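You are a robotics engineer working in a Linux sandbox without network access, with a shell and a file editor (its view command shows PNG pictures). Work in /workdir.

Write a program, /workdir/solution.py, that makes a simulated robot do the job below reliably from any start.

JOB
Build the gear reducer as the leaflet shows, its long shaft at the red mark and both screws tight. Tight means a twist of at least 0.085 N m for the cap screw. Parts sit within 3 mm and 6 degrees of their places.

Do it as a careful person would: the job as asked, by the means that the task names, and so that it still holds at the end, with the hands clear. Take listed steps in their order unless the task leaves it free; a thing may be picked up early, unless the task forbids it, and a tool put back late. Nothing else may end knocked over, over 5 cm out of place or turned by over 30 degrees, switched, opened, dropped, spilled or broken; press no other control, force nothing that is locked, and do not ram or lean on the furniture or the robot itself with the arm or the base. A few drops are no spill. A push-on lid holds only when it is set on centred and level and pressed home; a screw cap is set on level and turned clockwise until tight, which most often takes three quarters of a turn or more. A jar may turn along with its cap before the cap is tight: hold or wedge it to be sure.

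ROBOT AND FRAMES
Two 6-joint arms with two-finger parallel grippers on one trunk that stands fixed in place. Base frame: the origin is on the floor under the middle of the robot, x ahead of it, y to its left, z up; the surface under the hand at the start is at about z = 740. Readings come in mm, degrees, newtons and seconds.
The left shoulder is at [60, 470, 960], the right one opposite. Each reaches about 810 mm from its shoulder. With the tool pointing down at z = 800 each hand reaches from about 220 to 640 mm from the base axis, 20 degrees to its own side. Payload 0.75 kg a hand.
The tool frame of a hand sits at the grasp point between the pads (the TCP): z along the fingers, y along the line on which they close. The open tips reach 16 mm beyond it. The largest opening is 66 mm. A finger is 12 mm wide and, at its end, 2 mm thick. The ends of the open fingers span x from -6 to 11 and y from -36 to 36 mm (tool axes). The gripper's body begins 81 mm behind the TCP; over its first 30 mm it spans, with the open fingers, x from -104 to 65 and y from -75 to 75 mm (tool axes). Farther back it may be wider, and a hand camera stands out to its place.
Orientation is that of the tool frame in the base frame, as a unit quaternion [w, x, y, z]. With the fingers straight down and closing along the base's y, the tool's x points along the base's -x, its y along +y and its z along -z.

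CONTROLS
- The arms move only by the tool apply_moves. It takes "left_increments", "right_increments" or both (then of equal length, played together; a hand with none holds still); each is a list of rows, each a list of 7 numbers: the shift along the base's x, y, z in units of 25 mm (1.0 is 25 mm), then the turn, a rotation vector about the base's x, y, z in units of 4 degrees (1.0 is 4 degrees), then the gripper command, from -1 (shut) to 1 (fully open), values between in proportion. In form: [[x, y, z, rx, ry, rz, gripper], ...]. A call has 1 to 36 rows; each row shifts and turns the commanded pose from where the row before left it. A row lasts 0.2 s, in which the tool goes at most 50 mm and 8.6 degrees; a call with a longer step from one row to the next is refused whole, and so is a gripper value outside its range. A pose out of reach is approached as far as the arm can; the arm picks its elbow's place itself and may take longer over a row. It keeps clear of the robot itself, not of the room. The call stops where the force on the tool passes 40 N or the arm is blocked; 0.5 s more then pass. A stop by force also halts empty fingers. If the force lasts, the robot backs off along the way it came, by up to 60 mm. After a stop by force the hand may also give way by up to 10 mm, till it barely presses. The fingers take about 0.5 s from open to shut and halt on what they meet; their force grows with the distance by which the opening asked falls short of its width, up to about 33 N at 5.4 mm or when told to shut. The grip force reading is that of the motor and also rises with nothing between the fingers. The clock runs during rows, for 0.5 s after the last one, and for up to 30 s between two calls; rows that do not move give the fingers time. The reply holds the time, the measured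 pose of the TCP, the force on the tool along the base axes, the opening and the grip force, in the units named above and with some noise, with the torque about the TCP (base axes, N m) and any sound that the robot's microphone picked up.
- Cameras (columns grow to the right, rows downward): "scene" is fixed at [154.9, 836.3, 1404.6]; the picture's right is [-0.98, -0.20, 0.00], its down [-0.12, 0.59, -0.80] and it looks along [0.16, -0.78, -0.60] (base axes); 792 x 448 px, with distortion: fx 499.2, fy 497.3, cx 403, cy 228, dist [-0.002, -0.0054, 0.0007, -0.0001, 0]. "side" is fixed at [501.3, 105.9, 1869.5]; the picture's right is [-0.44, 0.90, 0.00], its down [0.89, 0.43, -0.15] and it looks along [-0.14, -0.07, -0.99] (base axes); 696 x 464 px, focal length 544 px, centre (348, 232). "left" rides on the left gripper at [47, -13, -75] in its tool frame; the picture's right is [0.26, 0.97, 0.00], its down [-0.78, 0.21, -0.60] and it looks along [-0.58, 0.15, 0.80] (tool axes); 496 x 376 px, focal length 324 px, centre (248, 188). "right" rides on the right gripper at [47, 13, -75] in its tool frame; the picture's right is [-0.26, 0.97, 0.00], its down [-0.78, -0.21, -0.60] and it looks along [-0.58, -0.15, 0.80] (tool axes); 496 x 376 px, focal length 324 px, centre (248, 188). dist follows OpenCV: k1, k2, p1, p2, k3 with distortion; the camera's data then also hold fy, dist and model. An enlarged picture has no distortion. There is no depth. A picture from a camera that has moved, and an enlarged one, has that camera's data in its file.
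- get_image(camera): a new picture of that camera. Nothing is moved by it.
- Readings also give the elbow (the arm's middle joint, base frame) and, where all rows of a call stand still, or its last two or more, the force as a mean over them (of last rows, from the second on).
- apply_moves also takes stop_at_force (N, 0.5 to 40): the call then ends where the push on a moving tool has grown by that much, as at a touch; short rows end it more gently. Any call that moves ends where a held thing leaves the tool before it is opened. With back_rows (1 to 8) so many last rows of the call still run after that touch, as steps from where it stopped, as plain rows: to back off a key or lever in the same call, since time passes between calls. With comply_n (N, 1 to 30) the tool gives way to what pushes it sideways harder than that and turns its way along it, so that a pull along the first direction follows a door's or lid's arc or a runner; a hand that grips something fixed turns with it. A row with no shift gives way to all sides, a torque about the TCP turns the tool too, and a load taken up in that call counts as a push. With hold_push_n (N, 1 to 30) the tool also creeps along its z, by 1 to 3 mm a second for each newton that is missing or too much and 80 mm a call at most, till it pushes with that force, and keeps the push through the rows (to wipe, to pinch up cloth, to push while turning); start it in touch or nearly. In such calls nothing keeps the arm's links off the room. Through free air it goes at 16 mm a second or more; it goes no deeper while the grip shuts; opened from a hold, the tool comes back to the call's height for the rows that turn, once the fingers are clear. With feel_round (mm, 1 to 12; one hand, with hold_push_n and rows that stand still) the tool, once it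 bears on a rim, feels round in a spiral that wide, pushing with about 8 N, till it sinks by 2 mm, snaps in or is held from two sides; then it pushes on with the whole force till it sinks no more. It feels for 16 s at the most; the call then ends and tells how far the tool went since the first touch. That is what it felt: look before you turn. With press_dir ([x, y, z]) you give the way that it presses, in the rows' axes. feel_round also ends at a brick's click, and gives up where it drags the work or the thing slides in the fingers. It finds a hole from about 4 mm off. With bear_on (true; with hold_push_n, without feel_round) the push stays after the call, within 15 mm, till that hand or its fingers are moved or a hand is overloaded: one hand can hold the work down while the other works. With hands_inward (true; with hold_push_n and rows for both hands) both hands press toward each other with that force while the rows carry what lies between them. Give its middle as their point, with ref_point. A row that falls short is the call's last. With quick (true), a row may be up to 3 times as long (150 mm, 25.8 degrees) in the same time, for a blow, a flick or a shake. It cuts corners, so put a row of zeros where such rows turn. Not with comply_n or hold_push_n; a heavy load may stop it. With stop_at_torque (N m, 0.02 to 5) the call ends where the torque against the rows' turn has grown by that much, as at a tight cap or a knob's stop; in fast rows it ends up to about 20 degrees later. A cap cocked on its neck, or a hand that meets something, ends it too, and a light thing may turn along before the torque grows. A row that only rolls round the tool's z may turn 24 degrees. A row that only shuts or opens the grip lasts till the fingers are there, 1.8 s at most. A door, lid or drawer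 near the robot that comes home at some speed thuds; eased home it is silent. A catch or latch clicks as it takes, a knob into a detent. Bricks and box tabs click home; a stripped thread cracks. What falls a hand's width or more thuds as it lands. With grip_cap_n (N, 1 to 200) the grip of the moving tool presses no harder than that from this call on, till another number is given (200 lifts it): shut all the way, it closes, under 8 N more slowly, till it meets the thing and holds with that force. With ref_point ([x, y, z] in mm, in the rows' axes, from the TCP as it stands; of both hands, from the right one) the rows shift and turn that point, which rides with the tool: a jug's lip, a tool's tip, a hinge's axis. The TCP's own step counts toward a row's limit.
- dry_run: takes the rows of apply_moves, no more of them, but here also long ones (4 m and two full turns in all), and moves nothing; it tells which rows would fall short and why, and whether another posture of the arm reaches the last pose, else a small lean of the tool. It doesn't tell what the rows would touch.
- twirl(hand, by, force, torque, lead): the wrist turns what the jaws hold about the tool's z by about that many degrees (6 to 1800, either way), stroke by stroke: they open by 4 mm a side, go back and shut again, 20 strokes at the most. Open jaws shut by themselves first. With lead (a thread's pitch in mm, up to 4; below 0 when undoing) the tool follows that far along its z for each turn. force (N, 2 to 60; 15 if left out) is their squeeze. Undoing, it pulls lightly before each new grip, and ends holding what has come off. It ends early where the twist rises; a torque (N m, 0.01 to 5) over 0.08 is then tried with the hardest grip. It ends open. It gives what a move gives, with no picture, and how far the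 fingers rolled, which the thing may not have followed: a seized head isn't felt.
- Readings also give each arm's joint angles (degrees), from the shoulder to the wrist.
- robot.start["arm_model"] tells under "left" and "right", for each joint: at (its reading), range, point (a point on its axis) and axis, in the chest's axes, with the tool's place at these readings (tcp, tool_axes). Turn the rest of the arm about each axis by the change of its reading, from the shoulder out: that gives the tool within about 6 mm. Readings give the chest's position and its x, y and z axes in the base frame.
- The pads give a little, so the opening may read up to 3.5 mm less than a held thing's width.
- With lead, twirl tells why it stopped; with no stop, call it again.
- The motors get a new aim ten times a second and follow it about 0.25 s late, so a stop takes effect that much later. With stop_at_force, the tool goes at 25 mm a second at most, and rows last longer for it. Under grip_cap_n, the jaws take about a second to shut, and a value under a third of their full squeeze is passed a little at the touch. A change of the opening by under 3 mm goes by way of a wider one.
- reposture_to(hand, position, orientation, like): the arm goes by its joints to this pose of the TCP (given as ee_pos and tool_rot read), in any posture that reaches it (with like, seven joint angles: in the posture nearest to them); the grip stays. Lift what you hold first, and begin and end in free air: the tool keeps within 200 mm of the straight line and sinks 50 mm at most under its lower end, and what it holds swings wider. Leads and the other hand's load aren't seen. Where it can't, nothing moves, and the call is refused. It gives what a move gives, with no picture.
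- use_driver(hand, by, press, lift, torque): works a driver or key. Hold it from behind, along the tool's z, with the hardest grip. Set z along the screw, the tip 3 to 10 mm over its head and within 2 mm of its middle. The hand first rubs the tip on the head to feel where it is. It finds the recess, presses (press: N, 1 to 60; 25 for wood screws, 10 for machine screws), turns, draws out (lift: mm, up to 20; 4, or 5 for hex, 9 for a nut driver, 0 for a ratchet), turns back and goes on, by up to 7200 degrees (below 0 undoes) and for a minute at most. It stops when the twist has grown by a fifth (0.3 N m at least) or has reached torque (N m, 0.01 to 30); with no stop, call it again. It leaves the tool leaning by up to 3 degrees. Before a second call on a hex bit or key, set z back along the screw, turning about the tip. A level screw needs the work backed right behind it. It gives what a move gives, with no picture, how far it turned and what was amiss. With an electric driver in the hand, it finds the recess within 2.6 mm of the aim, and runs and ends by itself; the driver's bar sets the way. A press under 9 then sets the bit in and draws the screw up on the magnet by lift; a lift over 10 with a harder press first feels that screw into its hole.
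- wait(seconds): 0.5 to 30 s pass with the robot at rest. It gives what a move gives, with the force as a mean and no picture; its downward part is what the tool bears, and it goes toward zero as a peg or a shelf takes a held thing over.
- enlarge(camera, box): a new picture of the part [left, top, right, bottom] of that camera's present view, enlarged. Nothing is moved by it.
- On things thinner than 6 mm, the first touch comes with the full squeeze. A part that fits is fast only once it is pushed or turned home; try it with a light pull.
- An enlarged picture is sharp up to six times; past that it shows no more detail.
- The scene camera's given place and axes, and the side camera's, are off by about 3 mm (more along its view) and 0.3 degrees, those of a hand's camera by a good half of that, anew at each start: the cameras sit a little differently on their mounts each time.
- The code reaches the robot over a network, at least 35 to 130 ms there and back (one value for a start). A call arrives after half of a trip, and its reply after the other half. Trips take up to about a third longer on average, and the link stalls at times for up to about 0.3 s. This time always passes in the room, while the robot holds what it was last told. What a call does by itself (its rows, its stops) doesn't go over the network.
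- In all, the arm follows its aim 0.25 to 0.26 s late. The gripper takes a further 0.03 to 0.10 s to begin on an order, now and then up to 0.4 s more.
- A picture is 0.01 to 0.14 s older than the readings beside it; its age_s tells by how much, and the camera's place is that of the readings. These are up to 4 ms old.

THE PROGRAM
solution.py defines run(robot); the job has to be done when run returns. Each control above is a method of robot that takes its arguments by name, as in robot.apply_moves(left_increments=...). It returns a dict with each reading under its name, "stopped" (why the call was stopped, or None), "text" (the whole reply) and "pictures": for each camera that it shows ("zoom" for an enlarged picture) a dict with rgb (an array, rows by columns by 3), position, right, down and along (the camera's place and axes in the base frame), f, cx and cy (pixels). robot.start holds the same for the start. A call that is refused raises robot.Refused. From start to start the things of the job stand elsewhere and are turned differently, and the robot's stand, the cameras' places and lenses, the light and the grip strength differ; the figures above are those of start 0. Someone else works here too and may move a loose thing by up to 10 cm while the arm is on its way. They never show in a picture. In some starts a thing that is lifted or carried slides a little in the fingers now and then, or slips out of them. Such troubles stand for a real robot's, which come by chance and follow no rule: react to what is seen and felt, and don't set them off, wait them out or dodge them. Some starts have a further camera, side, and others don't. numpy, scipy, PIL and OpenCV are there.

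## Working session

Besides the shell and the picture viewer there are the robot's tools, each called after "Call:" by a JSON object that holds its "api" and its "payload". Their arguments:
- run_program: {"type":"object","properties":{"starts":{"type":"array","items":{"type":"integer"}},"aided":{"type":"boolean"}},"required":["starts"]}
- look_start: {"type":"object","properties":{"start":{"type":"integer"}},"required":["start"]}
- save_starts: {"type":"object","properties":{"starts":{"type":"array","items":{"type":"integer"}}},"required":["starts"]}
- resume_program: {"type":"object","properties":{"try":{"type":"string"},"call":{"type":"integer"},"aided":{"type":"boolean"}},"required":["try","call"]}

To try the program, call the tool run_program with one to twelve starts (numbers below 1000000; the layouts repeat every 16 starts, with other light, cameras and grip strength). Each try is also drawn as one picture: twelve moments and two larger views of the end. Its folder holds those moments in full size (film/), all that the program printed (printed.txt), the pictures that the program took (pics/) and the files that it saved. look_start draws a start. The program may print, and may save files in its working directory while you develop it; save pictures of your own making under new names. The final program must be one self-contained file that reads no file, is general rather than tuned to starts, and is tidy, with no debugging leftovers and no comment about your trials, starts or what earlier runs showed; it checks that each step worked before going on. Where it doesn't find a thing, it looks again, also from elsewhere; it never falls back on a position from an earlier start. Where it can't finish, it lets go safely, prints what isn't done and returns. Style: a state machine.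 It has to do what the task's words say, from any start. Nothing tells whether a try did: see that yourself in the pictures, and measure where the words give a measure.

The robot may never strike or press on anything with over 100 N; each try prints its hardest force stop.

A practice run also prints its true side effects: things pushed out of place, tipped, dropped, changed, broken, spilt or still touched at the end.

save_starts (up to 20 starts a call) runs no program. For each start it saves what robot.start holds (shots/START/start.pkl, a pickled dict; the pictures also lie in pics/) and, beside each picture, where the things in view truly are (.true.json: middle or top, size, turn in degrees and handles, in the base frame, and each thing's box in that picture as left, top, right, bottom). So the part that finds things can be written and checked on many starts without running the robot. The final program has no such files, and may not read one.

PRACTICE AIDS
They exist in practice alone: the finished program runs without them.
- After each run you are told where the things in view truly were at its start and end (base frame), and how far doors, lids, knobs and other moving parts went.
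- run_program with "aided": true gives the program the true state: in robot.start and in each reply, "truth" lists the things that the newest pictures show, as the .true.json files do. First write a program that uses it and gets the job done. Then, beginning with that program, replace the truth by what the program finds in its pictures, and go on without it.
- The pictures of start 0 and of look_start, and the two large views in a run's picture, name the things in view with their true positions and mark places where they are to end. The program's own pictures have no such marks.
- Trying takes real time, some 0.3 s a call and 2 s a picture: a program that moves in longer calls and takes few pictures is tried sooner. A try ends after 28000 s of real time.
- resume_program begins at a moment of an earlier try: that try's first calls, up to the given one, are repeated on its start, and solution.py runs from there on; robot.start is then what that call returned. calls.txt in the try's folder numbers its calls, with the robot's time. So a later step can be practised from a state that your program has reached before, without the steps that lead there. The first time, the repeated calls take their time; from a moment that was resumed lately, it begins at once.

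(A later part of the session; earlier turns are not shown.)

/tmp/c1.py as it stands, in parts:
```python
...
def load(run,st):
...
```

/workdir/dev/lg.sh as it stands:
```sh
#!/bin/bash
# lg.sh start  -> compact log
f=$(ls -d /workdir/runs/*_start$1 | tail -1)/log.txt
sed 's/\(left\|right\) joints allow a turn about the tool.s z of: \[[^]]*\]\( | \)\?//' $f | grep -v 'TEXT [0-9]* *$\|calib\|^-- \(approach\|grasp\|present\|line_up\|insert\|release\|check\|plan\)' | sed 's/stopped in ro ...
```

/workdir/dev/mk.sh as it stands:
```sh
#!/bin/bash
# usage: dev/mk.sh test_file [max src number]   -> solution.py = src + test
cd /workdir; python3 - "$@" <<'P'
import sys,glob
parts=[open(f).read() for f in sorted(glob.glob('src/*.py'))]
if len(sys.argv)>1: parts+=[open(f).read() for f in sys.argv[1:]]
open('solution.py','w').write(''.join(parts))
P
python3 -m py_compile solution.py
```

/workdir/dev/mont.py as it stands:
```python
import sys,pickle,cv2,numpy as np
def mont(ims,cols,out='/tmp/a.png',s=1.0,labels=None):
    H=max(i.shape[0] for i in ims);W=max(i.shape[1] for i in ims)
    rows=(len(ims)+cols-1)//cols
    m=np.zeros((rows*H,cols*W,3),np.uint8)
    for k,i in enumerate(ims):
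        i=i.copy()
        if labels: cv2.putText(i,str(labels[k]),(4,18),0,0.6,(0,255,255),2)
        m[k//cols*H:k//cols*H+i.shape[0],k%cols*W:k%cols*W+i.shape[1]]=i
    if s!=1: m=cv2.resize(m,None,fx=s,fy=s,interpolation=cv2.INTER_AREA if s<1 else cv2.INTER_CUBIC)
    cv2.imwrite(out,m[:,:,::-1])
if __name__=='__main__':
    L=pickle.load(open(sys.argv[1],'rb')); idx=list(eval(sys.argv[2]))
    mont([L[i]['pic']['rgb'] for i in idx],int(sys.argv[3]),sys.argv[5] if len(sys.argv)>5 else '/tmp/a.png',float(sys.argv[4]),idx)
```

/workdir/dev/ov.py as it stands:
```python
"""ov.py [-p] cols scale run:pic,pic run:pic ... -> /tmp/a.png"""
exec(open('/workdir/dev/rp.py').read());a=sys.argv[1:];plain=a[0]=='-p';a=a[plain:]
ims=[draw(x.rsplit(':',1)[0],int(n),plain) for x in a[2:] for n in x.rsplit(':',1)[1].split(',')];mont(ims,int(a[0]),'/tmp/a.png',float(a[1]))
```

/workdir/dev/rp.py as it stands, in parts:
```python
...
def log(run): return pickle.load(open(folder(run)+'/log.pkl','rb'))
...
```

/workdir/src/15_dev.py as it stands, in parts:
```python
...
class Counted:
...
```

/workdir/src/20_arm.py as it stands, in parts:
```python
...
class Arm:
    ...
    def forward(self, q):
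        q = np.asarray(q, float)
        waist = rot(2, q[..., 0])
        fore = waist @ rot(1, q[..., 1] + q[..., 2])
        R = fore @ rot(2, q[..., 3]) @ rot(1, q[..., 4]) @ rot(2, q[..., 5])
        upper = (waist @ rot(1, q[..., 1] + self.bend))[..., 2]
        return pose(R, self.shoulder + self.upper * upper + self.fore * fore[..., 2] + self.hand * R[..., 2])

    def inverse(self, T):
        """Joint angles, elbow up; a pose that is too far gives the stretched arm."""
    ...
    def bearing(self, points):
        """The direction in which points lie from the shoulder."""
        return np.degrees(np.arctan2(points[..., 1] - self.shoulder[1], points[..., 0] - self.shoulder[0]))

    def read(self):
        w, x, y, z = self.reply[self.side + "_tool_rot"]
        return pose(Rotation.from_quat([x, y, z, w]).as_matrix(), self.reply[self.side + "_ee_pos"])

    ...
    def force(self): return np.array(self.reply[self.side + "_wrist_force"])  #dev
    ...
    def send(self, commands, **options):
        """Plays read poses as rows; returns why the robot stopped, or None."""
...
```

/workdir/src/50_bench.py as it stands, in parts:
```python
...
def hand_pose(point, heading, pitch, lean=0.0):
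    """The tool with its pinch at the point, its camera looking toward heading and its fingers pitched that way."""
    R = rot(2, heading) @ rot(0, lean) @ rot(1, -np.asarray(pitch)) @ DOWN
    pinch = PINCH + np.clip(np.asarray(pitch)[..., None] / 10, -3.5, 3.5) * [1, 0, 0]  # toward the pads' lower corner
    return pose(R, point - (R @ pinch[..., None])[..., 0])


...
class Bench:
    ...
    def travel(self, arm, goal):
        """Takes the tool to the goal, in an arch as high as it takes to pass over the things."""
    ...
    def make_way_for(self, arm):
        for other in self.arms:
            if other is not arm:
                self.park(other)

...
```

```bash
cd /workdir; dev/lg.sh 140 | grep -v 'identify\|^  base' | cut -c1-230 | tail -n +4 | head -100; echo; dev/lg.sh 133 | grep -B3 'met something' | cut -c1-200 | head -40
```

```text
  stock []
===== leg blue housing left 5.49 pitch 30.0 310.0 [301.1 153.2 739.8] False
  inspect blue housing 0.92 78 [-0. -0. -0. -0.4 0.3 0.5] [p85]
  grasp [0. -0.2 -0.3 -0.4 -0. 0.7] 36.0
  held 0.97 95 [0.3 -0.2 -0.1 -0. 0.4 1.1] 36.0 [p93]
  held 0.95 93 [0. 0. 0.2 -0. 0. 0. ] 36.0 [p98]
   straight 4.0 [-0. -0. -0.1 -0. -0.1 5.8] [-0.2 0.1 0.3 0.8 -0.6 2.3] [-1.8 2.9 1.7]
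      TEXT 102 the left tool went since the first touch: [-0.8, 0.2, -0.1] | SANK
   felt [-1.7 -2. 1.4 1.8 -1.5 1.7] SANK
  held 0.84 82 [1.5 1.6 -1.2 -0.3 0.5 2. ] 36.0 [p104]
  inserted [-0.2 -0.3 0.2 1. -0.7 3.7]
!!!! Jam('the blue housing has slid in the fingers')
-- recover l blue housing t 184.1 call 103
  held 0.86 82 [-5.3 -5. -0.9 -0.4 0.4 0. ] 36.0 [p108]
  held 0.94 90 [0. 0.1 0. -0.1 0. 0. ] 36.0 [p111]
   straight 4.0 [0.4 0.1 -0.2 -0.6 0.9 5.6] [-0.5 0.1 0.1 0.7 -1. 5.1] [-2.9 3.8 7.3]
      TEXT 117 the left tool went since the first touch: [0.6, -0.5, -3.8] | SANK
   felt [-1.5 -2.5 1.7 2.5 -1.9 1.3] SANK
  held 0.72 68 [1.8 2.2 -1. -0.1 0.1 0.3] 35.7 [p119]
  inserted [0.3 -0.3 0.8 2. -1.4 1.6]
  seated 1.0 61 | 0.7 62 [0.3 0.1 -0.8 -0.5 -0.6 0.8] | 0.72 63 [0.3 0.1 -0.8 -0.6 -0.5 0.9] [p123] [([437.0, -77.0, 765.0], 164.0, 0)]
===== leg bearing left 4.85 pitch 10.0 350.0 [477.2 393. 739.8] [350. -25.]
  inspect bearing 1.0 108 [0. -0.1 -0. -0.5 -0.6 2.2] [p125]
  grasp [0.1 0.3 0.1 -0.4 -0.5 -0.2] 24.7
-- set_down l bearing t 230.1 call 129
  held 0.64 65 [-0.5 -0.4 -0. 1.2 -0.1 2.4] 24.7 [p132]
  held 0.68 69 [-0.2 -0. -0. 0. -0. -0. ] 24.7 [p135]
  stood [-0.1 -0.8 -0. 3.3 -0.3 4.1]
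  inspect bearing 0.69 75 [-0. -0. -0. -2. -0.6 1.2] [p143]
===== leg bearing right 0.67 pitch 0.0 110.0 [350.1 -26.5 739.8] False
  inspect bearing 0.96 104 [0. 0. 0. 0.3 -0.7 0.7] [p146]
  grasp [0. 0.3 -0. 0.6 0. -0.6] 24.8
  held 0.86 87 [0.5 0.6 0. 0.1 -0.1 0.6] 24.8 [p155]
  held 0.82 83 [-0.3 0.6 0. -0. -0. -0. ] 24.8 [p158]
   straight 8.75 [0.2 0.1 0.1 -0.5 1.3 11.5] [-0. -0. 0. 0.4 0. 5.1] [-0.5 -0.3 1.5]
  held 0.73 74 [-0.3 -0.2 0. 0. -0. -0. ] 24.8 [p165]
  inserted [-0.4 -0.3 0. 0.5 -0. 5.1]
  seated 0.78 134 | 0.83 90 [0.4 0.3 0. -0. -1.1 0.8] | 0.83 90 [0.4 0.8 -0. -0.1 -1.1 0.9] [p169] [([437.0, -77.0, 774.0], -139.0, 0)]
===== leg long shaft left 3.5 pitch 5.0 60.0 [478.5 249.1 745.8] [350. -25.]
  inspect long shaft 0.74 55 [-0.1 -0. 0. -0.2 -2.6 1.2] [p172]
  grasp [-0. -0. -0.1 -0.4 0.1 -1. ] 12.8
-- set_down l long shaft t 313.6 call 176
  held 0.75 41 [2.3 -0.7 -0. 1.1 2.3 2.6] 12.8 [p179]
  held 0.68 42 [-0.3 -0.1 -0. 0.2 0.2 -0.3] 12.8 [p182]
  stood [0.1 -0.3 0.1 1. 0.6 1.5]
  inspect long shaft 0.57 43 [-0.5 -0.2 -0. 1. -1. -5.3] [p190]
===== leg long shaft right 0.17 pitch 0.0 170.0 [348.7 -26.5 734.6] False
  inspect long shaft 0.75 56 [0.6 0.1 -0. -3.1 -1. -0. ] [p193]
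  grasp [-0. -0.2 -0.1 -0.5 0.4 -0. ] 12.3
  held 0.83 55 [-0.1 -0.4 -0. 1.4 0.2 3.4] 12.2 [p200]
  held 0.8 51 [0.3 0.5 0. 0.4 -0.2 0.7] 12.2 [p203]
   straight 16.0 [0.1 -0.2 0.2 0.3 0.8 17.4] [0.1 -0.2 0.1 1.5 0.2 10.9] [-2.2 -3.6 0.6]
   down [0.1 0.1 0.1 -0.2 0.2 3.6] [0.1 -0.4 0.5]
   down [0.1 0.1 0.1 -0.6 0.3 -0.9] [1.1 -0.3 4.1]
  held 0.75 41 [0.1 0.8 -0. 0.3 -0. 0.2] 12.2 [p212]
  inserted [0.2 0.9 0.1 -1.1 0.4 -0.8]
  seated 0.7 159 | 0.85 56 [0.1 -0.2 -0. 0.7 -0.5 -1.5] | 0.85 64 [0.3 0.2 -0. 0. -0.2 -1. ] [p216] [([437.0, -76.0, 813.0], -121.0, 0)]
===== leg bridge bar right 1.02 pitch 10.0 0.0 [292.6 -56.5 751.8] False
  inspect bridge bar 0.83 83 [0. 0.1 -0. -0.2 0.5 0.3] [p218]
  grasp [0. -0. -0.4 -0. -0.5 0.5] 27.7
  held 0.83 80 [0.7 -0.2 0.1 -0.7 -0.1 -0.4] 27.7 [p226]
  held 0.83 80 [-0.1 -0. 0. 0. -0. -0. ] 27.7 [p229]
   straight 30.0 [-0.5 -0.3 -0.4 0.7 -2.5 34.7] [-0.1 -0.2 0.2 0.3 1. 25.4] [-0.3 -1.1 -0.1]
   straight 13.0 [0. -0.2 0.1 -0.1 -0.5 20.1] [-0.4 -0.2 0.1 0.2 -1.1 12.2] [1.2 1.1 0.3]
      TEXT 237 the right tool went since the first touch: [2.6, 0.1, -0.7]
   felt [-0.7 -1. 0.2 1.8 -3.7 -0.8] None
  held 0.84 82 [0.7 1.1 0.2 -0. 0. 0.8] 27.9 [p239]
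  inserted [-0. 0.1 0.4 1.7 -3.6 -0. ]
  seated 1.0 34 | 0.85 90 [0.3 -0. 0. 2.8 -1.8 1. ] | 0.86 91 [0.7 0. 0. 2.7 -1.7 1.1] [p243] [([457.0, -16.0, 837.0], -106.0, 0)]
===== leg screw right 0.15 pitch 0.0 130.0 [520.1 -284.7 743.8] False
  inspect screw 0.87 41 [-0. -0. -0. -3.5 -1.7 -0.7] [p245]
  grasp [0. -0. -0.1 0.1 -0.3 0.2] 8.6
  held 0.64 23 [0.3 0.1 0. -0. 0.7 2.3] 8.6 [p252]
  held 0.71 30 [2.9 1.2 -0.1 0.5 -1.2 -2.2] 8.6 [p255]
   straight 29.5 [-0.1 0.1 -0.1 0.6 -0.1 32.2] [0.5 0.3 0.2 -0.9 1.2 29.8] [0.3 -0.2 8.7]
      TEXT 261 the right tool went since the first touch: [0.6, 4.9, -5.6]
   felt [0.7 0.1 -0.3 -5.6 2.5 24.1] None
   straight 19.5 [0.7 0.1 -0.3 -5.6 2.5 24.1] [0.5 0.3 0.1 -5.1 1.3 22.8] [3.8 2.4 11.9]
      TEXT 263 the right tool went since the first touch: [-10.5, 6.3, -4.9]
   felt [-0.5 -0.6 0.2 -11.3 -9.7 18. ] None
!!!! Jam('the screw hangs 18 mm above its place')
-- recover r screw t 493.2 call 263
  held 0.52 16 [2.6 2.1 -0. -0.2 0.6 3.7] 7.3 [p268]
  held 0.47 17 [-2.7 -1.6 -0. -0.3 0.1 3.2] 7.3 [p271]
   straight 29.5 [0.1 -0. -0. 0. -0.5 31.7] [-0.1 0.1 -0. -0.2 -0.5 25.8] [-0.8 -0.2 0.7]
   straight 19.5 [-0.2 0. 0. -0. -1. 23. ] [0. 0.2 -0.1 -0.9 0.3 21.9] [-0.7 -1.5 12.1]
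      TEXT 277 the right tool went since the first touch: [7.4, -8.9, -12.2] | SANK
   felt [-0. 0.2 0.1 8.6 6.9 9.8] SANK
   down [0.7 0.2 -0.5 2.8 5.5 9.1] [1.9 -0.8 11.5]
   pushed [0.5 -0.1 -0.4 2.9 3.5 9.3] [0. -0.5 2.1]
   down [0. 0.1 -0.4 1.5 1.7 8.5] [1.8 -1.8 13.9]
   pushed [-0.5 -0.3 -0.3 2.7 -0.7 8.9] [0.1 -3.3 5.8]
  held 0.54 7 [-1.3 0.8 0. 2.1 -1.5 -0.6] 6.2 [p283]
  inserted [-0.5 -0.3 -0.3 2.7 -0.7 8.9]
  seated 0.39 24 | 0.0 0 [0. 0. -0. 2.1 1.6 0. ] | 0.0 0 [0. 0. -0. 2.1 1.6 0. ] [p287] []
  seated 0.37 87 | 0.15 7 [-0.1 -0.2 -0. -0.4 -2.2 -1. ] | 0.85 51 [9.5 -12.2 0. 2.5 -2.8 18.6] [p289] []
  seated 0.62 113 | 0.07 3 [0.1 -0. 0. 0.8 -0.3 -0.3] | 0.07 5 [-1.7 2.3 -0. -1.2 -0.4 28.3] [p291] []
  seated 0.35 76 | 0.09 4 [-0.1 -0. 0. 1.8 0.4 -0.2] | 0.07 4 [-4.9 5.6 -0. -2.6 -3.1 0.6] [p293] []
!!!! Setback("the screw doesn't sit in its place")
-- recover r screw t 546.9 call 292

  seated 0.7 117 | 0.63 68 [-0.5 -0.2 -0. -0.8 1.1 0.2] | 0.68 73 [-0.7 -0.4 0. -0.7 1.1 0.2] [p270] [([529.0, 35.0, 774.0], -137.0, 0)]
===== leg bearing left 10.7 pitch 30.0 30.0 [633.6 319.1 739.3] False
  inspect bearing 0.68 73 [0. -0. -0. -0.9 1.6 1. ] [p272]
!!!! Setback('the left hand met something on its way')
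-- recover l bearing t 516.8 call 276
===== leg bearing left 12.25 pitch 30.0 30.0 [632.7 320.7 739.3] False
  inspect bearing 0.71 77 [0. -0. -0. 0.1 -0.1 0.9] [p280]
!!!! Setback('the left hand met something on its way')
-- recover l bearing t 529.0 call 284
===== leg bearing left 11.88 pitch 30.0 30.0 [632.9 320.6 739.3] False
  inspect bearing 0.66 69 [0. -0.1 0. 0.3 -0. 1.4] [p288]
!!!! Setback('the left hand met something on its way')
-- recover l bearing t 540.8 call 292
===== leg bearing left 12.19 pitch 30.0 30.0 [633.2 320.6 739.3] False
  inspect bearing 0.69 75 [0.1 -0.1 0. -0.2 -0.2 1.3] [p296]
!!!! Setback('the left hand met something on its way')
-- recover l bearing t 552.9 call 300
===== leg bearing left 13.01 pitch 30.0 30.0 [632.9 320.4 739.3] False
  inspect bearing 0.69 74 [0.1 -0.1 0. 0.5 0.1 1.4] [p304]
!!!! Setback('the left hand met something on its way')
```

```bash
cd /workdir; cat dev/test_rest.py | head -50; cat > dev/t_steps.py <<'E'

def run(robot):
    n = int(os.getcwd().split("start")[-1])
    robot = Counted(robot); bench = Bench(robot); arm = bench.arms[n % 2]; out = []
    bench.make_way_for(arm)
    p = np.array([440.0, arm.shoulder[1] * 0.25, 900.0])
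    bench.travel(arm, hand_pose(p, arm.bearing(p), 5))
    q = arm.inverse(arm.command)
    def go(tag, q, rows=1):
        arm.send([arm.forward(q)] * rows)
        out.append((tag, robot.t, q.copy(), arm.inverse(arm.read()), np.array(arm.reply[arm.side + "_joint angles"]), arm.force(), arm.read()))
    for k in range(6): go("hold", q)
    for j, step in ((0, 0.04), (1, 0.13), (2, 0.09), (4, 0.08)):
        for sign, count in ((1, 14), (-1, 24), (1, 20)):
            for k in range(count):
                q = q + np.eye(6)[j] * step * sign
                go("j%d" % j, q)
    for k in range(6): go("hold", q)
    pickle.dump(out, open("steps.pkl", "wb"))
E
dev/mk.sh dev/t_steps.py
```

```text
import os,json
def leaflet():
    first, middle, last = Base.seats
    housings = list(zip((BLUE_HOUSING, GREEN_HOUSING, BLUE_HOUSING), Base.seats))
    foot, lower, upper = 24., 43., 65.
    short, long = foot + SHORT_SHAFT.height, foot + LONG_SHAFT.height
    S=([Step(shape, x, 14, 18, 90) for shape, x in housings]
            + [Step(BEARING, x, 28, 14 + shape.height) for shape, x in housings]
            + [Step(shape, x, foot, 40) for shape, x in zip((LONG_SHAFT, SHORT_SHAFT, STEPPED_SHAFT), Base.seats)]
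            + [Step(SMALL_GEAR, first, lower, long), Step(LARGE_GEAR, middle, lower, short),
               Step(SMALL_GEAR, middle, upper, short), Step(LARGE_GEAR, last, upper, short), Step(BAR, 0, Base.height, long)]
            + [Step(SCREW, x, 102-SCREW.shank, 102) for x in Base.posts] + [Step(WHEEL, first, 105, long)])
    for s in S: s.catches=[(s.entry,'xy')]
    S[9].catches+=[(short-lower,'xy'),(91-lower,'hex')];S[10].catches+=[(91-lower,'hex'),(10,'teeth')]
    S[11].catches+=[(91-upper,'hex')];S[12].catches+=[(91-upper,'hex'),(10,'teeth')];S[13].catches+=[(short-92,'xy')];S[14].catches+=[(SCREW.shank-10,'xy')];S[15].catches+=[(SCREW.shank-10,'xy')];S[16].catches=[(S[16].entry,'wheel')]
    return S
def snap(b,arm,tag,pts):
    v=b.look(arm,pts);return show(tag,v)
def tr(b,name):
    T=b.robot.last.get('truth',[]);T=T['things'] if isinstance(T,dict) else T
    return [(t['centre'],t['yaw'],t['tilt']) for t in T if t['name'].split()[-1]==name.split()[-1] and abs(t['centre'][0]-397)<25 and -90<t['centre'][1]<190]
def put(b,arm,step,heading,pitch,mode):
    s=step.shape;R=b.reducer
    want=hand_on(s,R.pose@step.place,heading,pitch)
    def goal():
        P=R.pose@pose(p=getattr(step,'off',np.zeros(3)))@step.place;turn=yaw_of(inv(P)@want@inv(arm.in_hand))
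        return P@spin(180*np.round(turn/180) if s.period==180 else turn)
    back=unit(yaw_of(want@pose(DOWN)))*{WHEEL:-22,BLUE_HOUSING:-10,GREEN_HOUSING:-10}.get(s,0)
    b.travel(arm,shift(*back,step.entry+20)@goal()@inv(arm.in_hand));sight(b,arm,step)
    if s is SCREW:
        say(snap(b,arm,'screw',b.outline(Thing(s,arm.tool()@arm.in_hand),6)));sc=b.robot.start['pictures']['scene'];u=View(sc,camera_pose(sc)).pixels([arm.tool()[:3,3]-[0,0,35]])[0]
        u=np.clip(u,[61,35],[730,412]);b.robot.enlarge(camera='scene',box=[int(k) for k in np.r_[u-[60,34],u+[60,34]]])
    P=goal();G=lambda z,a=0,e=(0,0):P@upright([*e,z],a)@inv(arm.in_hand)
    def where(): return to_twist(inv(P)@arm.tool()@arm.in_hand)
    box=lambda:b.outline(Thing(s,arm.tool()@arm.in_hand),25)
    a=0;off=np.zeros(2);ok=True
    for level,kind in step.catches:
        deep=min(4,level-1.5) if s is not WHEEL else 4
        passed=lambda:where()[5]<level-min(2.5,level/2)
        if kind=='xy': tries=[(0,0,0),(0,0,0)]+[(*(1.1*unit(k)),0) for k in (0,180,90,270,45,225,135,315)]
        elif kind=='hex': tries=[(0,0,-14*k) for k in range(9)]
        elif kind=='teeth': tries=[(0,0,2.2*k) for k in range(9)]
        else: tries=[(0,0,-9*k) for k in range(14)]
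        (level==step.entry and norm(back) and arm.line(G(level+12),10));arm.line(G(level+3,a,off),7)
        for k,(dx,dy,da) in enumerate(tries):
            e=off+[dx,dy]
            if k==1 and mode=='roll' and kind!='xy':
                ref=(arm.tool()@arm.in_hand)[:3,3]-arm.tool()[:3,3]
                arm.reply=b.robot.apply_moves(**{arm.side+'_increments':[[0,0,0,0,0,-1.5 if kind!='teeth' else -.4,-1]]*9},hold_push_n=3,press_dir=[0,0,-1],ref_point=ref.tolist());arm.forget_command()
```

Call:
{"api": "run_program", "payload": {"starts": [0,3], "aided": true}}

```text
start 0: the program ran to its end; ended at 201 s after 246 calls; force stops 0; side effects: none; picture: runs/020_start0/film.png
truly, at the start (base frame, mm): reducer base middle [397.0, 48.0, 786.0], turned -92.0 degrees; flanged housing middle [269.0, 377.0, 751.0], turned 168.0 degrees; ball bearing middle [337.0, 408.0, 746.0], turned -133.0 degrees; long shaft middle [476.0, 334.0, 795.0], turned -95.0 degrees; flanged housing middle [241.0, 300.0, 750.0], turned 171.0 degrees; ball bearing middle [492.0, 135.0, 746.0], turned -131.0 degrees; short shaft middle [470.0, 275.0, 786.0], turned -95.0 degrees; flanged housing middle [331.0, 263.0, 751.0], turned 75.0 degrees; ball bearing middle [486.0, 191.0, 746.0], turned 55.0 degrees; stepped shaft middle [481.0, 394.0, 786.0], turned -95.0 degrees; small gear middle [280.0, -126.0, 751.0], turned -110.0 degrees; large gear middle [266.0, -237.0, 751.0], turned 5.0 degrees; small gear middle [424.0, -252.0, 751.0], turned -36.0 degrees; large gear middle [327.0, -361.0, 751.0], turned 73.0 degrees; bridge bar middle [280.0, 49.0, 757.0], turned -97.0 degrees; hand wheel middle [535.0, -365.0, 751.0], turned 106.0 degrees
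truly, at the end (base frame, mm): reducer base middle [397.0, 48.0, 786.0], turned -92.0 degrees; flanged housing middle [269.0, 377.0, 751.0], turned 168.0 degrees; ball bearing middle [337.0, 408.0, 746.0], turned -133.0 degrees; long shaft middle [476.0, 334.0, 795.0], turned -95.0 degrees; flanged housing middle [241.0, 300.0, 750.0], turned 171.0 degrees; ball bearing middle [492.0, 135.0, 746.0], turned -131.0 degrees; short shaft middle [470.0, 275.0, 786.0], turned -95.0 degrees; flanged housing middle [331.0, 263.0, 751.0], turned 75.0 degrees; ball bearing middle [486.0, 191.0, 746.0], turned 55.0 degrees; stepped shaft middle [481.0, 394.0, 786.0], turned -95.0 degrees; small gear middle [280.0, -126.0, 751.0], turned -110.0 degrees; large gear middle [266.0, -237.0, 751.0], turned 5.0 degrees; small gear middle [424.0, -252.0, 751.0], turned -36.0 degrees; large gear middle [327.0, -361.0, 751.0], turned 73.0 degrees; bridge bar middle [280.0, 49.0, 757.0], turned -97.0 degrees; hand wheel middle [535.0, -365.0, 751.0], turned 106.0 degrees

start 3: the program ran to its end; ended at 207 s after 246 calls; force stops 0; side effects: none; picture: runs/020_start3/film.png
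truly, at the start (base frame, mm): reducer base middle [522.0, -6.0, 786.0], turned -104.0 degrees; flanged housing middle [333.0, 271.0, 751.0], turned 170.0 degrees; ball bearing middle [392.0, 208.0, 746.0], turned -99.0 degrees; long shaft middle [548.0, 247.0, 795.0], turned -90.0 degrees; flanged housing middle [494.0, 412.0, 750.0], turned 77.0 degrees; ball bearing middle [297.0, 383.0, 746.0], turned -24.0 degrees; short shaft middle [547.0, 187.0, 786.0], turned -90.0 degrees; flanged housing middle [355.0, 129.0, 751.0], turned -80.0 degrees; ball bearing middle [416.0, 284.0, 746.0], turned 105.0 degrees; stepped shaft middle [548.0, 307.0, 786.0], turned -90.0 degrees; small gear middle [435.0, -223.0, 751.0], turned -123.0 degrees; large gear middle [313.0, -284.0, 751.0], turned 8.0 degrees; small gear middle [439.0, -328.0, 751.0], turned -150.0 degrees; large gear middle [343.0, -436.0, 751.0], turned 82.0 degrees; bridge bar middle [345.0, -87.0, 757.0], turned -86.0 degrees; hand wheel middle [508.0, -438.0, 751.0], turned 77.0 degrees
truly, at the end (base frame, mm): reducer base middle [522.0, -6.0, 786.0], turned -104.0 degrees; flanged housing middle [333.0, 271.0, 751.0], turned 170.0 degrees; ball bearing middle [392.0, 208.0, 746.0], turned -99.0 degrees; long shaft middle [548.0, 247.0, 795.0], turned -90.0 degrees; flanged housing middle [494.0, 412.0, 750.0], turned 77.0 degrees; ball bearing middle [297.0, 383.0, 746.0], turned -24.0 degrees; short shaft middle [547.0, 187.0, 786.0], turned -90.0 degrees; flanged housing middle [355.0, 129.0, 751.0], turned -80.0 degrees; ball bearing middle [416.0, 284.0, 746.0], turned 105.0 degrees; stepped shaft middle [548.0, 307.0, 786.0], turned -90.0 degrees; small gear middle [435.0, -223.0, 751.0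], turned -123.0 degrees; large gear middle [313.0, -284.0, 751.0], turned 8.0 degrees; small gear middle [439.0, -328.0, 751.0], turned -150.0 degrees; large gear middle [343.0, -436.0, 751.0], turned 82.0 degrees; bridge bar middle [345.0, -87.0, 757.0], turned -86.0 degrees; hand wheel middle [508.0, -438.0, 751.0], turned 77.0 degrees
```

```bash
cd /workdir; cat > /tmp/s.py <<'E'
import pickle,numpy as np
np.set_printoptions(suppress=True,precision=2,linewidth=250)
for n in (0,3):
    O=pickle.load(open(f'/workdir/runs/020_start{n}/steps.pkl','rb'))
    L=np.array([9,9,6,3.5,3.5,1])*1
    q0=O[0][3]
    print('start',n,'q',q0, 'lag',O[0][2]-q0)
    print('hold', np.array([(o[3]-q0)*L for o in O[:6]]).T[[0,1,2,4]].round(2).tolist())
    for j in (0,1,2,4):
        R=[o for o in O if o[0]=='j%d'%j]
        d=np.array([(o[3]-R[0][3])*L for o in R]); lag=np.array([(o[2]-o[3])[j] for o in R])
        print('j',j,'pos mm',' '.join('%.1f'%x for x in d[:,j]))
        print('   lag deg',' '.join('%.2f'%x for x in lag))
        print('   others range',np.ptp(d,axis=0))
E
python3 /tmp/s.py
```

```text
start 0 q [-42.76  32.43  70.76   0.27  71.74   0.02] lag [ 0.08 -0.43 -0.8  -0.2  -0.16  0.13]
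hold [[0.0, -0.01, -0.01, -0.01, -0.01, 0.06], [0.0, 0.31, 0.31, 0.63, 0.63, 0.81], [0.0, -0.24, -0.24, -0.49, -0.49, -0.58], [0.0, 0.02, 0.02, 0.04, 0.04, 0.02]]
j 0 pos mm 0.0 0.0 -0.1 -0.1 0.8 0.8 0.6 0.9 1.3 1.7 2.0 2.6 2.8 3.7 4.1 4.1 4.1 4.1 4.1 4.1 4.0 4.0 3.1 3.1 3.1 2.3 2.1 2.0 1.0 0.8 0.8 0.7 0.8 0.3 0.2 -1.1 -1.3 -1.9 -1.9 -1.9 -2.0 -1.9 -2.0 -1.9 -1.9 -1.5 -0.8 -0.6 -0.5 -0.2 -0.2 1.0 1.0 1.1 1.1 1.1 1.2 1.2
   lag deg 0.11 0.15 0.20 0.24 0.18 0.22 0.28 0.29 0.29 0.28 0.29 0.27 0.28 0.22 0.14 0.10 0.06 0.02 -0.02 -0.06 -0.09 -0.13 -0.08 -0.12 -0.15 -0.11 -0.12 -0.16 -0.08 -0.10 -0.13 -0.16 -0.21 -0.20 -0.23 -0.13 -0.14 -0.12 -0.08 -0.04 0.01 0.04 0.09 0.12 0.16 0.16 0.12 0.14 0.17 0.17 0.22 0.12 0.16 0.19 0.23 0.27 0.30 0.34
   others range [6.05 3.49 3.24 0.85 1.48 0.44]
j 1 pos mm 0.0 -0.0 -0.0 -0.2 0.3 0.6 1.0 6.3 7.0 6.9 7.9 8.3 12.2 12.1 12.1 12.5 12.2 12.5 12.2 12.4 12.2 12.7 12.0 11.8 11.8 11.2 11.1 11.7 11.8 10.6 8.2 6.4 6.3 5.5 4.0 4.0 1.1 0.3 -1.3 -1.4 -1.5 -1.5 -1.6 -1.1 -1.5 -1.6 -0.9 -1.5 -1.7 -1.7 -1.4 0.3 0.2 2.8 3.4 5.2 5.1 6.7
   lag deg -0.81 -0.68 -0.55 -0.39 -0.32 -0.23 -0.14 -0.60 -0.55 -0.41 -0.39 -0.30 -0.60 -0.47 -0.60 -0.77 -0.87 -1.03 -1.12 -1.28 -1.38 -1.58 -1.63 -1.73 -1.86 -1.92 -2.04 -2.24 -2.38 -2.38 -2.24 -2.17 -2.29 -2.33 -2.30 -2.43 -2.23 -2.28 -1.96 -1.82 -1.69 -1.55 -1.42 -1.34 -1.16 -1.02 -0.97 -0.78 -0.62 -0.49 -0.40 -0.46 -0.32 -0.47 -0.41 -0.47 -0.34 -0.39
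   others range [ 2.35 14.45  3.96  1.44  3.01  0.55]
j 2 pos mm 0.0 0.5 0.4 0.9 2.3 2.0 5.6 5.8 6.2 5.7 7.6 7.9 8.3 8.0 8.9 8.1 6.2 6.4 6.3 6.2 5.6 4.2 4.8 4.3 4.4 4.2 3.6 3.0 2.3 2.0 1.6 -0.7 -1.0 -2.9 -3.9 -3.8 -4.0 -4.8 -4.9 -4.9 -4.0 -4.0 -4.5 -4.1 -4.0 -2.0 -2.4 -2.5 0.5 1.1 1.3 0.5 0.6 0.2 1.8 5.1 5.6 4.6
   lag deg -0.40 -0.40 -0.30 -0.29 -0.42 -0.28 -0.79 -0.75 -0.72 -0.55 -0.78 -0.73 -0.71 -0.56 -0.81 -0.77 -0.54 -0.66 -0.72 -0.81 -0.79 -0.65 -0.85 -0.85 -0.95 -1.01 -1.00 -0.99 -0.97 -1.00 -1.03 -0.73 -0.77 -0.55 -0.48 -0.58 -0.64 -0.59 -0.48 -0.39 -0.46 -0.37 -0.20 -0.17 -0.10 -0.34 -0.18 -0.08 -0.48 -0.49 -0.44 -0.21 -0.15 0.02 -0.16 -0.62 -0.61 -0.35
   others range [ 0.86  4.48 13.84  1.15  3.01  0.35]
j 4 pos mm 0.0 0.0 -0.1 -0.1 -0.2 1.0 1.0 1.5 1.0 0.9 0.8 2.8 2.7 2.7 2.9 2.9 2.9 2.9 2.9 0.9 0.8 0.7 0.7 0.7 0.7 0.8 0.9 -0.6 -0.7 -0.8 -1.0 -1.0 -0.9 -2.0 -1.9 -1.9 -1.9 -1.8 -1.7 -1.7 -1.7 -2.4 -2.6 -2.6 -1.9 -2.0 -2.1 -2.1 0.2 0.2 0.3 0.3 0.3 0.2 0.1 1.2 1.3 1.3
   lag deg -0.17 -0.09 0.00 0.09 0.20 -0.05 0.03 -0.04 0.18 0.29 0.40 -0.10 0.02 0.10 -0.04 -0.12 -0.20 -0.27 -0.37 0.14 0.07 0.02 -0.05 -0.13 -0.22 -0.31 -0.43 -0.08 -0.14 -0.20 -0.21 -0.29 -0.39 -0.18 -0.28 -0.34 -0.43 -0.54 -0.48 -0.42 -0.34 -0.04 0.07 0.17 0.05 0.14 0.26 0.34 -0.23 -0.16 -0.10 -0.01 0.07 0.17 0.28 0.03 0.09 0.17
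   others range [0.99 1.61 1.46 0.78 5.51 0.28]
start 3 q [43.02 32.54 70.85 -0.22 72.01  0.12] lag [-0.18 -0.46 -0.6   0.19 -0.26 -0.2 ]
hold [[0.0, -0.07, -0.07, -0.06, -0.37, -0.37], [0.0, 0.18, 0.18, 0.5, -0.32, -0.28], [0.0, -0.09, -0.09, -0.34, 0.66, 0.72], [0.0, -0.02, -0.02, 0.0, -0.78, -0.83]]
j 0 pos mm 0.0 -0.4 -0.4 -0.3 -0.2 -0.2 -0.3 -0.2 1.0 1.1 1.5 2.3 2.8 3.0 2.9 3.0 3.0 2.6 2.6 2.6 2.3 2.6 2.6 2.6 2.6 1.6 1.4 0.2 0.2 0.1 0.1 -1.1 -1.6 -1.7 -2.6 -3.0 -2.9 -3.0 -3.1 -3.1 -3.1 -3.2 -3.2 -3.1 -2.8 -2.8 -2.8 -2.8 -1.3 -1.5 -0.7 -0.7 -0.6 -0.0 0.2 0.7 1.1 1.3
   lag deg -0.09 -0.00 0.04 0.06 0.09 0.13 0.19 0.21 0.11 0.15 0.14 0.10 0.07 0.10 0.06 0.02 -0.02 -0.02 -0.06 -0.10 -0.11 -0.18 -0.22 -0.26 -0.30 -0.23 -0.24 -0.15 -0.19 -0.23 -0.26 -0.17 -0.16 -0.19 -0.13 -0.12 -0.17 -0.20 -0.15 -0.11 -0.07 -0.02 0.02 0.06 0.06 0.10 0.14 0.17 0.05 0.12 0.06 0.10 0.13 0.11 0.13 0.11 0.11 0.12
   others range [6.14 6.01 4.07 0.88 1.58 0.58]
j 1 pos mm 0.0 0.2 0.6 0.6 -0.1 0.3 1.4 2.6 5.5 7.3 7.2 8.0 10.6 10.7 10.8 10.9 11.3 10.9 11.3 10.9 11.2 10.6 11.6 11.3 10.4 10.4 10.7 9.4 8.0 7.6 7.4 6.5 6.5 6.4 6.2 3.4 2.5 -0.3 -0.7 -1.7 -1.6 -1.5 -1.7 -2.0 -2.1 -1.9 -2.0 -2.1 -1.9 -1.5 -1.3 -0.8 -0.3 0.1 0.8 4.4 4.6 6.3
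   lag deg -0.99 -0.88 -0.80 -0.67 -0.46 -0.37 -0.37 -0.36 -0.56 -0.63 -0.49 -0.45 -0.60 -0.49 -0.63 -0.77 -0.94 -1.02 -1.20 -1.29 -1.45 -1.52 -1.75 -1.85 -1.89 -2.01 -2.18 -2.16 -2.14 -2.22 -2.33 -2.36 -2.49 -2.60 -2.72 -2.53 -2.57 -2.39 -2.21 -1.97 -1.85 -1.73 -1.58 -1.42 -1.28 -1.16 -1.03 -0.89 -0.78 -0.69 -0.58 -0.51 -0.43 -0.35 -0.30 -0.56 -0.46 -0.52
   others range [ 1.46 13.66  4.14  1.42  3.35  0.59]
j 2 pos mm 0.0 0.0 0.4 0.5 0.5 0.8 2.3 2.2 2.6 2.9 4.8 4.9 6.6 7.0 7.0 7.4 7.1 6.4 6.2 3.9 2.9 2.1 2.1 2.3 2.1 2.5 1.6 1.4 1.0 -1.3 -1.1 -3.1 -3.4 -3.5 -6.0 -6.2 -5.8 -5.9 -5.9 -5.9 -5.4 -5.3 -4.9 -2.8 -2.6 -2.6 -2.4 -1.7 -1.8 -1.6 -0.6 -0.6 2.9 2.6 2.6 2.6 3.9 4.3
   lag deg -0.46 -0.37 -0.35 -0.26 -0.18 -0.13 -0.30 -0.19 -0.17 -0.13 -0.36 -0.29 -0.48 -0.45 -0.55 -0.70 -0.74 -0.71 -0.77 -0.47 -0.40 -0.36 -0.45 -0.57 -0.62 -0.78 -0.72 -0.77 -0.80 -0.50 -0.64 -0.39 -0.43 -0.51 -0.17 -0.24 -0.39 -0.46 -0.37 -0.28 -0.28 -0.21 -0.18 -0.44 -0.38 -0.29 -0.24 -0.26 -0.16 -0.09 -0.17 -0.09 -0.59 -0.44 -0.34 -0.26 -0.39 -0.36
   others range [ 0.93  5.29 13.56  1.08  2.37  0.4 ]
j 4 pos mm 0.0 -0.0 0.4 2.6 1.9 1.9 1.9 2.6 2.6 2.6 2.5 2.4 5.0 5.1 5.1 5.2 4.7 4.8 3.9 3.8 3.8 3.8 2.1 2.0 2.7 2.8 2.9 0.7 0.6 0.6 0.4 0.4 -0.7 -0.7 -0.7 -0.7 -0.6 -2.4 -2.8 -2.4 -2.4 -2.3 -2.3 -0.3 -0.2 -0.1 -0.1 -0.1 -0.1 0.8 0.9 0.8 1.3 1.2 1.2 1.2 3.2 3.5
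   lag deg 0.43 0.52 0.47 -0.06 0.21 0.29 0.37 0.23 0.32 0.40 0.52 0.61 -0.04 0.02 -0.07 -0.17 -0.10 -0.22 -0.04 -0.10 -0.18 -0.26 0.15 0.09 -0.18 -0.29 -0.41 0.14 0.10 0.02 -0.02 -0.10 0.14 0.06 -0.02 -0.10 -0.22 0.23 0.42 0.39 0.48 0.51 0.62 0.12 0.17 0.23 0.31 0.39 0.47 0.27 0.33 0.44 0.37 0.47 0.55 0.63 0.15 0.14
   others range [0.66 1.35 3.29 1.08 7.93 0.29]
```

```bash
cd /workdir; grep -c . runs/019_start*/log.txt | head -0; for s in 128 129 130 131 132 133 135 137 138 139 140 141; do echo $s $(python3 - <<E
import pickle
S=pickle.load(open('runs/019_start$s/log.pkl','rb'))['snaps']
print([(n,t[:5] if 'shaft' not in t else 'insp',(it[0][0][:3])) for n,s in S.items() for t,it in s.get('shown',[]) if it and 'shaft' in it[0][0]][:22])
E
) | tr -d "(),'"; done; python3 dev/ov.py -p 4 0.78 140:172,179,190,200,212,216 133:339 137:457,478 138:151,169,171
```

```text
128 []
129 []
130 [252 insp lon 256 insp lon 262 insp lon 268 insp lon 277 insp lon 342 insp lon 352 insp lon 373 insp lon 385 insp lon 386 insp lon 387 insp lon 395 insp lon 403 insp lon 414 insp lon 415 insp lon 425 insp lon 427 insp lon 428 insp lon 429 insp lon 432 insp lon 433 insp lon 435 insp lon]
131 [297 insp lon 324 insp lon 334 insp lon 335 insp lon 336 insp lon 339 insp lon 363 insp lon 370 insp lon 371 insp lon 372 insp lon 379 insp lon 383 insp lon 386 insp lon 391 insp lon 406 insp lon 407 insp lon 408 insp lon 413 insp lon 422 insp lon 423 insp lon 436 insp lon 437 insp lon]
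132 [236 insp lon 247 insp lon 248 insp lon 256 insp lon 263 insp lon 264 insp lon 268 insp lon 270 insp lon 285 insp lon 294 insp lon 297 insp lon 313 insp lon 320 insp lon 321 insp lon 333 insp lon 342 insp lon 357 insp lon 358 insp lon 362 insp lon 365 insp lon 370 insp lon 371 insp lon]
133 [339 insp lon 347 held lon 350 held lon 358 held lon 362 check lon 364 insp sho 376 insp sho 394 insp sho 402 insp sho 419 insp sho 420 insp sho 430 insp sho 454 insp sho 455 insp sho 456 insp sho 460 insp sho]
135 []
137 [402 insp lon 404 insp lon 414 held lon 417 held lon 425 insp lon 428 insp lon 438 held lon 441 held lon 448 held lon 452 check lon 455 insp sho 457 insp sho 468 held sho 471 held sho 478 insp sho 481 insp sho 490 held sho 493 held sho 504 held sho 508 check sho 510 check sho 513 insp ste]
138 [141 insp lon 143 insp lon 151 held lon 154 held lon 165 held lon 169 check lon 171 check lon 173 check lon 175 check lon 178 insp lon 182 insp lon 183 insp lon 188 insp lon 189 insp lon 192 insp lon 197 insp lon 202 insp lon 217 insp lon 218 insp lon 226 insp lon 234 insp lon 239 insp lon]
139 []
140 [172 insp lon 179 held lon 182 held lon 190 insp lon 193 insp lon 200 held lon 203 held lon 212 held lon 216 check lon]
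141 [119 insp lon 133 insp lon 136 insp lon 137 insp lon 138 insp lon 143 insp lon 144 insp lon 147 insp lon 150 insp lon 160 insp lon 161 insp lon 168 insp lon 169 insp lon 180 insp lon 193 insp lon 194 insp lon 202 insp lon 206 insp lon 207 insp lon 212 insp lon 213 insp lon 224 insp lon]
```

View /tmp/a.png

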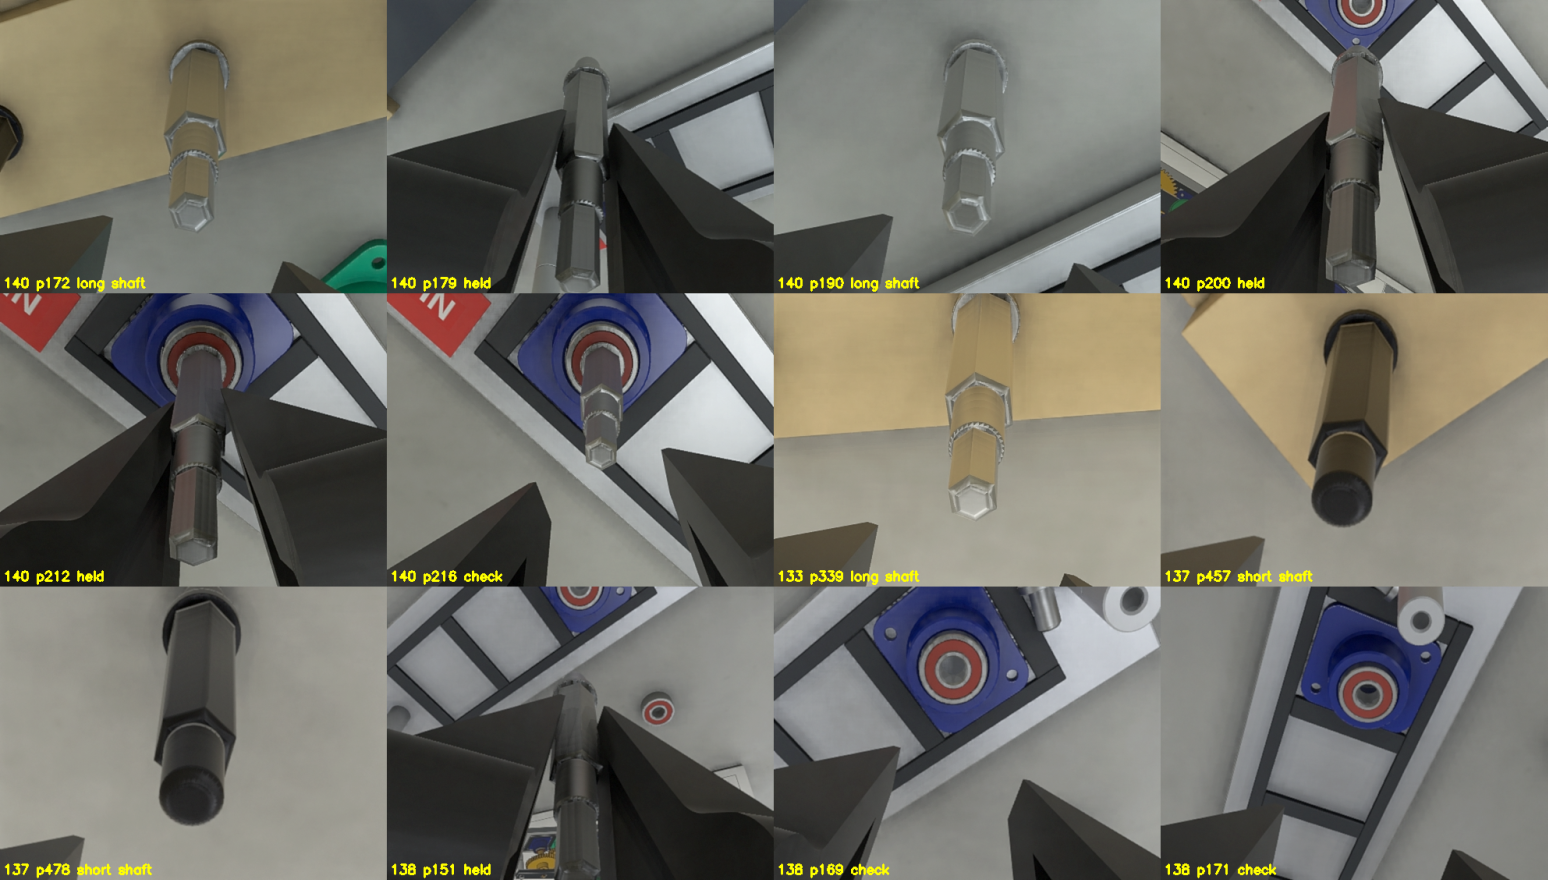

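```bash
cd /workdir; cat dev/lib.py; python3 - <<'E'
import pickle
for s in (128,130,133,137):
    S=pickle.load(open(f'runs/019_start{s}/log.pkl','rb'))['snaps']
    print(s,[(n,t) for n,s in S.items() for t,it in s.get('shown',[]) if 'gear' in t or 'wheel' in t or 'stepped' in t][:12])
E
```

```text
import sys,pickle,glob,json,time; sys.path.insert(0,'/workdir/dev')
for f in sorted(glob.glob('/workdir/src/*.py')): exec(compile(open(f).read(),f,'exec'))
from mont import mont
np.set_printoptions(suppress=True,precision=2,linewidth=170)
def overlay(v,model,T,others=(),s=1.0,im=None,gamma=.8):
    if im is None: im=cv2.resize((255*(v.rgb/255)**gamma).astype(np.uint8),None,fx=s,fy=s,interpolation=cv2.INTER_CUBIC)
    E=visible_edges(v,model,T,list(others))
    if len(E)==0: return im
    L=inv(v.T)@T;scale=v.focal/carry(L,E[:,:3])[:,2].mean();noise=np.hypot(.45,.1*scale)
    f,n,c=v.search(L,E,max(2,.4*model.grain*scale));U=v.project(carry(L,E[:,:3]));good=(abs(((f-U)*n).sum(1))<2*noise)&(c>5)
    for u,g in zip((U+.5)*s-.5,good): cv2.circle(im,tuple(np.round(u*8).astype(int)),9,(0,255,255) if g else (255,0,255),-1,cv2.LINE_AA,3)
    return im
def run_pics(folder):
    out=[]
    for f in sorted(glob.glob(f'/workdir/runs/{folder}/pics/*.png')):
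        d=json.load(open(f[:-4]+'.json'));d['rgb']=cv2.imread(f)[:,:,::-1].copy();d['file']=f;out.append(d)
    return out
def shapefit(V,Ts,make,p,fixed=(),reaches=(3,2,2),tilt=10):
    keys=[k for k in p if k not in fixed];x=np.r_[[p[k] for k in keys],np.zeros(6*len(V))];p0=x[:len(keys)].copy();T00=list(Ts)
    for reach in reaches:
        M=[]
        for v,T in zip(V,Ts):
            eye=inv(T)[:3,3];E,bodies=make(p,eye);m,n,c=v.search(T,E,reach);W=v.T@T
            M.append((m,n,unhidden(E[:,:3],eye,bodies,-.45)&unhidden(carry(W,E[:,:3]),v.T[:3,3],v.screens,1)&(c>8)&v.inside(m),eye))
        def f(x):
            q={**p,**dict(zip(keys,x))};o=[(x[:len(keys)]-p0)*.3]
            for i,(v,T,(m,n,ok,eye)) in enumerate(zip(V,T00,M)):
                y=x[len(keys)+6*i:][:6];E=make(q,eye)[0]
                o+=[((v.project(carry(T@from_twist(y),E[ok,:3]))-m[ok])*n[ok]).sum(1),y/[tilt,tilt,10,10,10,10]]
            return np.concatenate(o)
        from scipy.sparse import lil_matrix
        N=[M[i][2].sum()+6 for i in range(len(V))];S=lil_matrix((len(keys)+sum(N),len(x)));S[:,:len(keys)]=1;r0=len(keys)
        for i,n in enumerate(N): S[r0:r0+n,len(keys)+6*i:len(keys)+6*i+6]=1;r0+=n
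        from scipy.optimize._numdiff import approx_derivative,group_columns
        g=group_columns(S)
        r=least_squares(f,x,lambda x:approx_derivative(f,x,method='2-point',sparsity=(S,g)).toarray(),loss='cauchy',f_scale=reach/5,max_nfev=6);x=r.x
        p={**p,**dict(zip(keys,x))};Ts=[T@from_twist(x[len(keys)+6*i:][:6]) for i,T in enumerate(T00)]
    print({k:round(float(x),2) for k,x in p.items()},'med',np.median(abs(r.fun)).round(2))
    return p,Ts
def scatter(X,Y,C,title,w=320,h=240,big=None):
    im=np.full((h,w,3),255,np.uint8);x0,x1,y0,y1=min(X),max(X)+1e-6,min(Y),max(Y)+1e-6
    px=lambda x,y:(int(30+(x-x0)/(x1-x0)*(w-40)),int(h-20-(y-y0)/(y1-y0)*(h-45)))
    st=[s for s in(.05,.1,.2,.5,1,2,5,10,20,50,100) if (y1-y0)/s<9][0]
    for y in np.arange(np.ceil(y0/st),y1/st)*st: cv2.line(im,px(x0,y),px(x1,y),(215,215,215));cv2.putText(im,'%g'%round(y,2),(0,px(x0,y)[1]+4),0,.33,(0,0,0))
    for k,(x,y,c) in enumerate(zip(X,Y,C)): cv2.circle(im,px(x,y),4 if big is not None and big[k] else 2,{1:(220,0,0),-1:(0,0,220),0:(130,130,130)}[int(c)],1 if big is not None and big[k] else -1)
    cv2.putText(im,f'{title} x {x0:.2f}..{x1:.2f}',(30,14),0,.45,(0,0,0));return im
128 [(35, 'large gear'), (36, 'small gear'), (37, 'small gear'), (42, 'large gear'), (43, 'hand wheel'), (49, 'hand wheel'), (60, 'small gear')]
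130 [(34, 'large gear'), (35, 'small gear'), (36, 'small gear'), (43, 'large gear'), (44, 'hand wheel'), (51, 'hand wheel'), (60, 'small gear'), (225, 'small gear'), (261, 'small gear'), (265, 'small gear'), (271, 'small gear'), (274, 'small gear')]
133 [(33, 'large gear'), (34, 'small gear'), (35, 'small gear'), (39, 'large gear'), (42, 'hand wheel'), (52, 'small gear'), (58, 'hand wheel'), (62, 'small gear'), (68, 'small gear'), (76, 'hand wheel'), (79, 'hand wheel'), (370, 'small gear')]
137 [(53, 'small gear'), (59, 'small gear'), (62, 'large gear'), (64, 'hand wheel'), (65, 'small gear'), (81, 'hand wheel'), (86, 'large gear'), (87, 'hand wheel'), (513, 'stepped shaft'), (574, 'small gear'), (689, 'small gear'), (747, 'small gear')]
```

```bash
cd /workdir; python3 dev/ov.py -p 4 0.78 128:35,36,43,49 130:34,35,44,51 133:33,34,58 137:513
```

```text
(no output)
```

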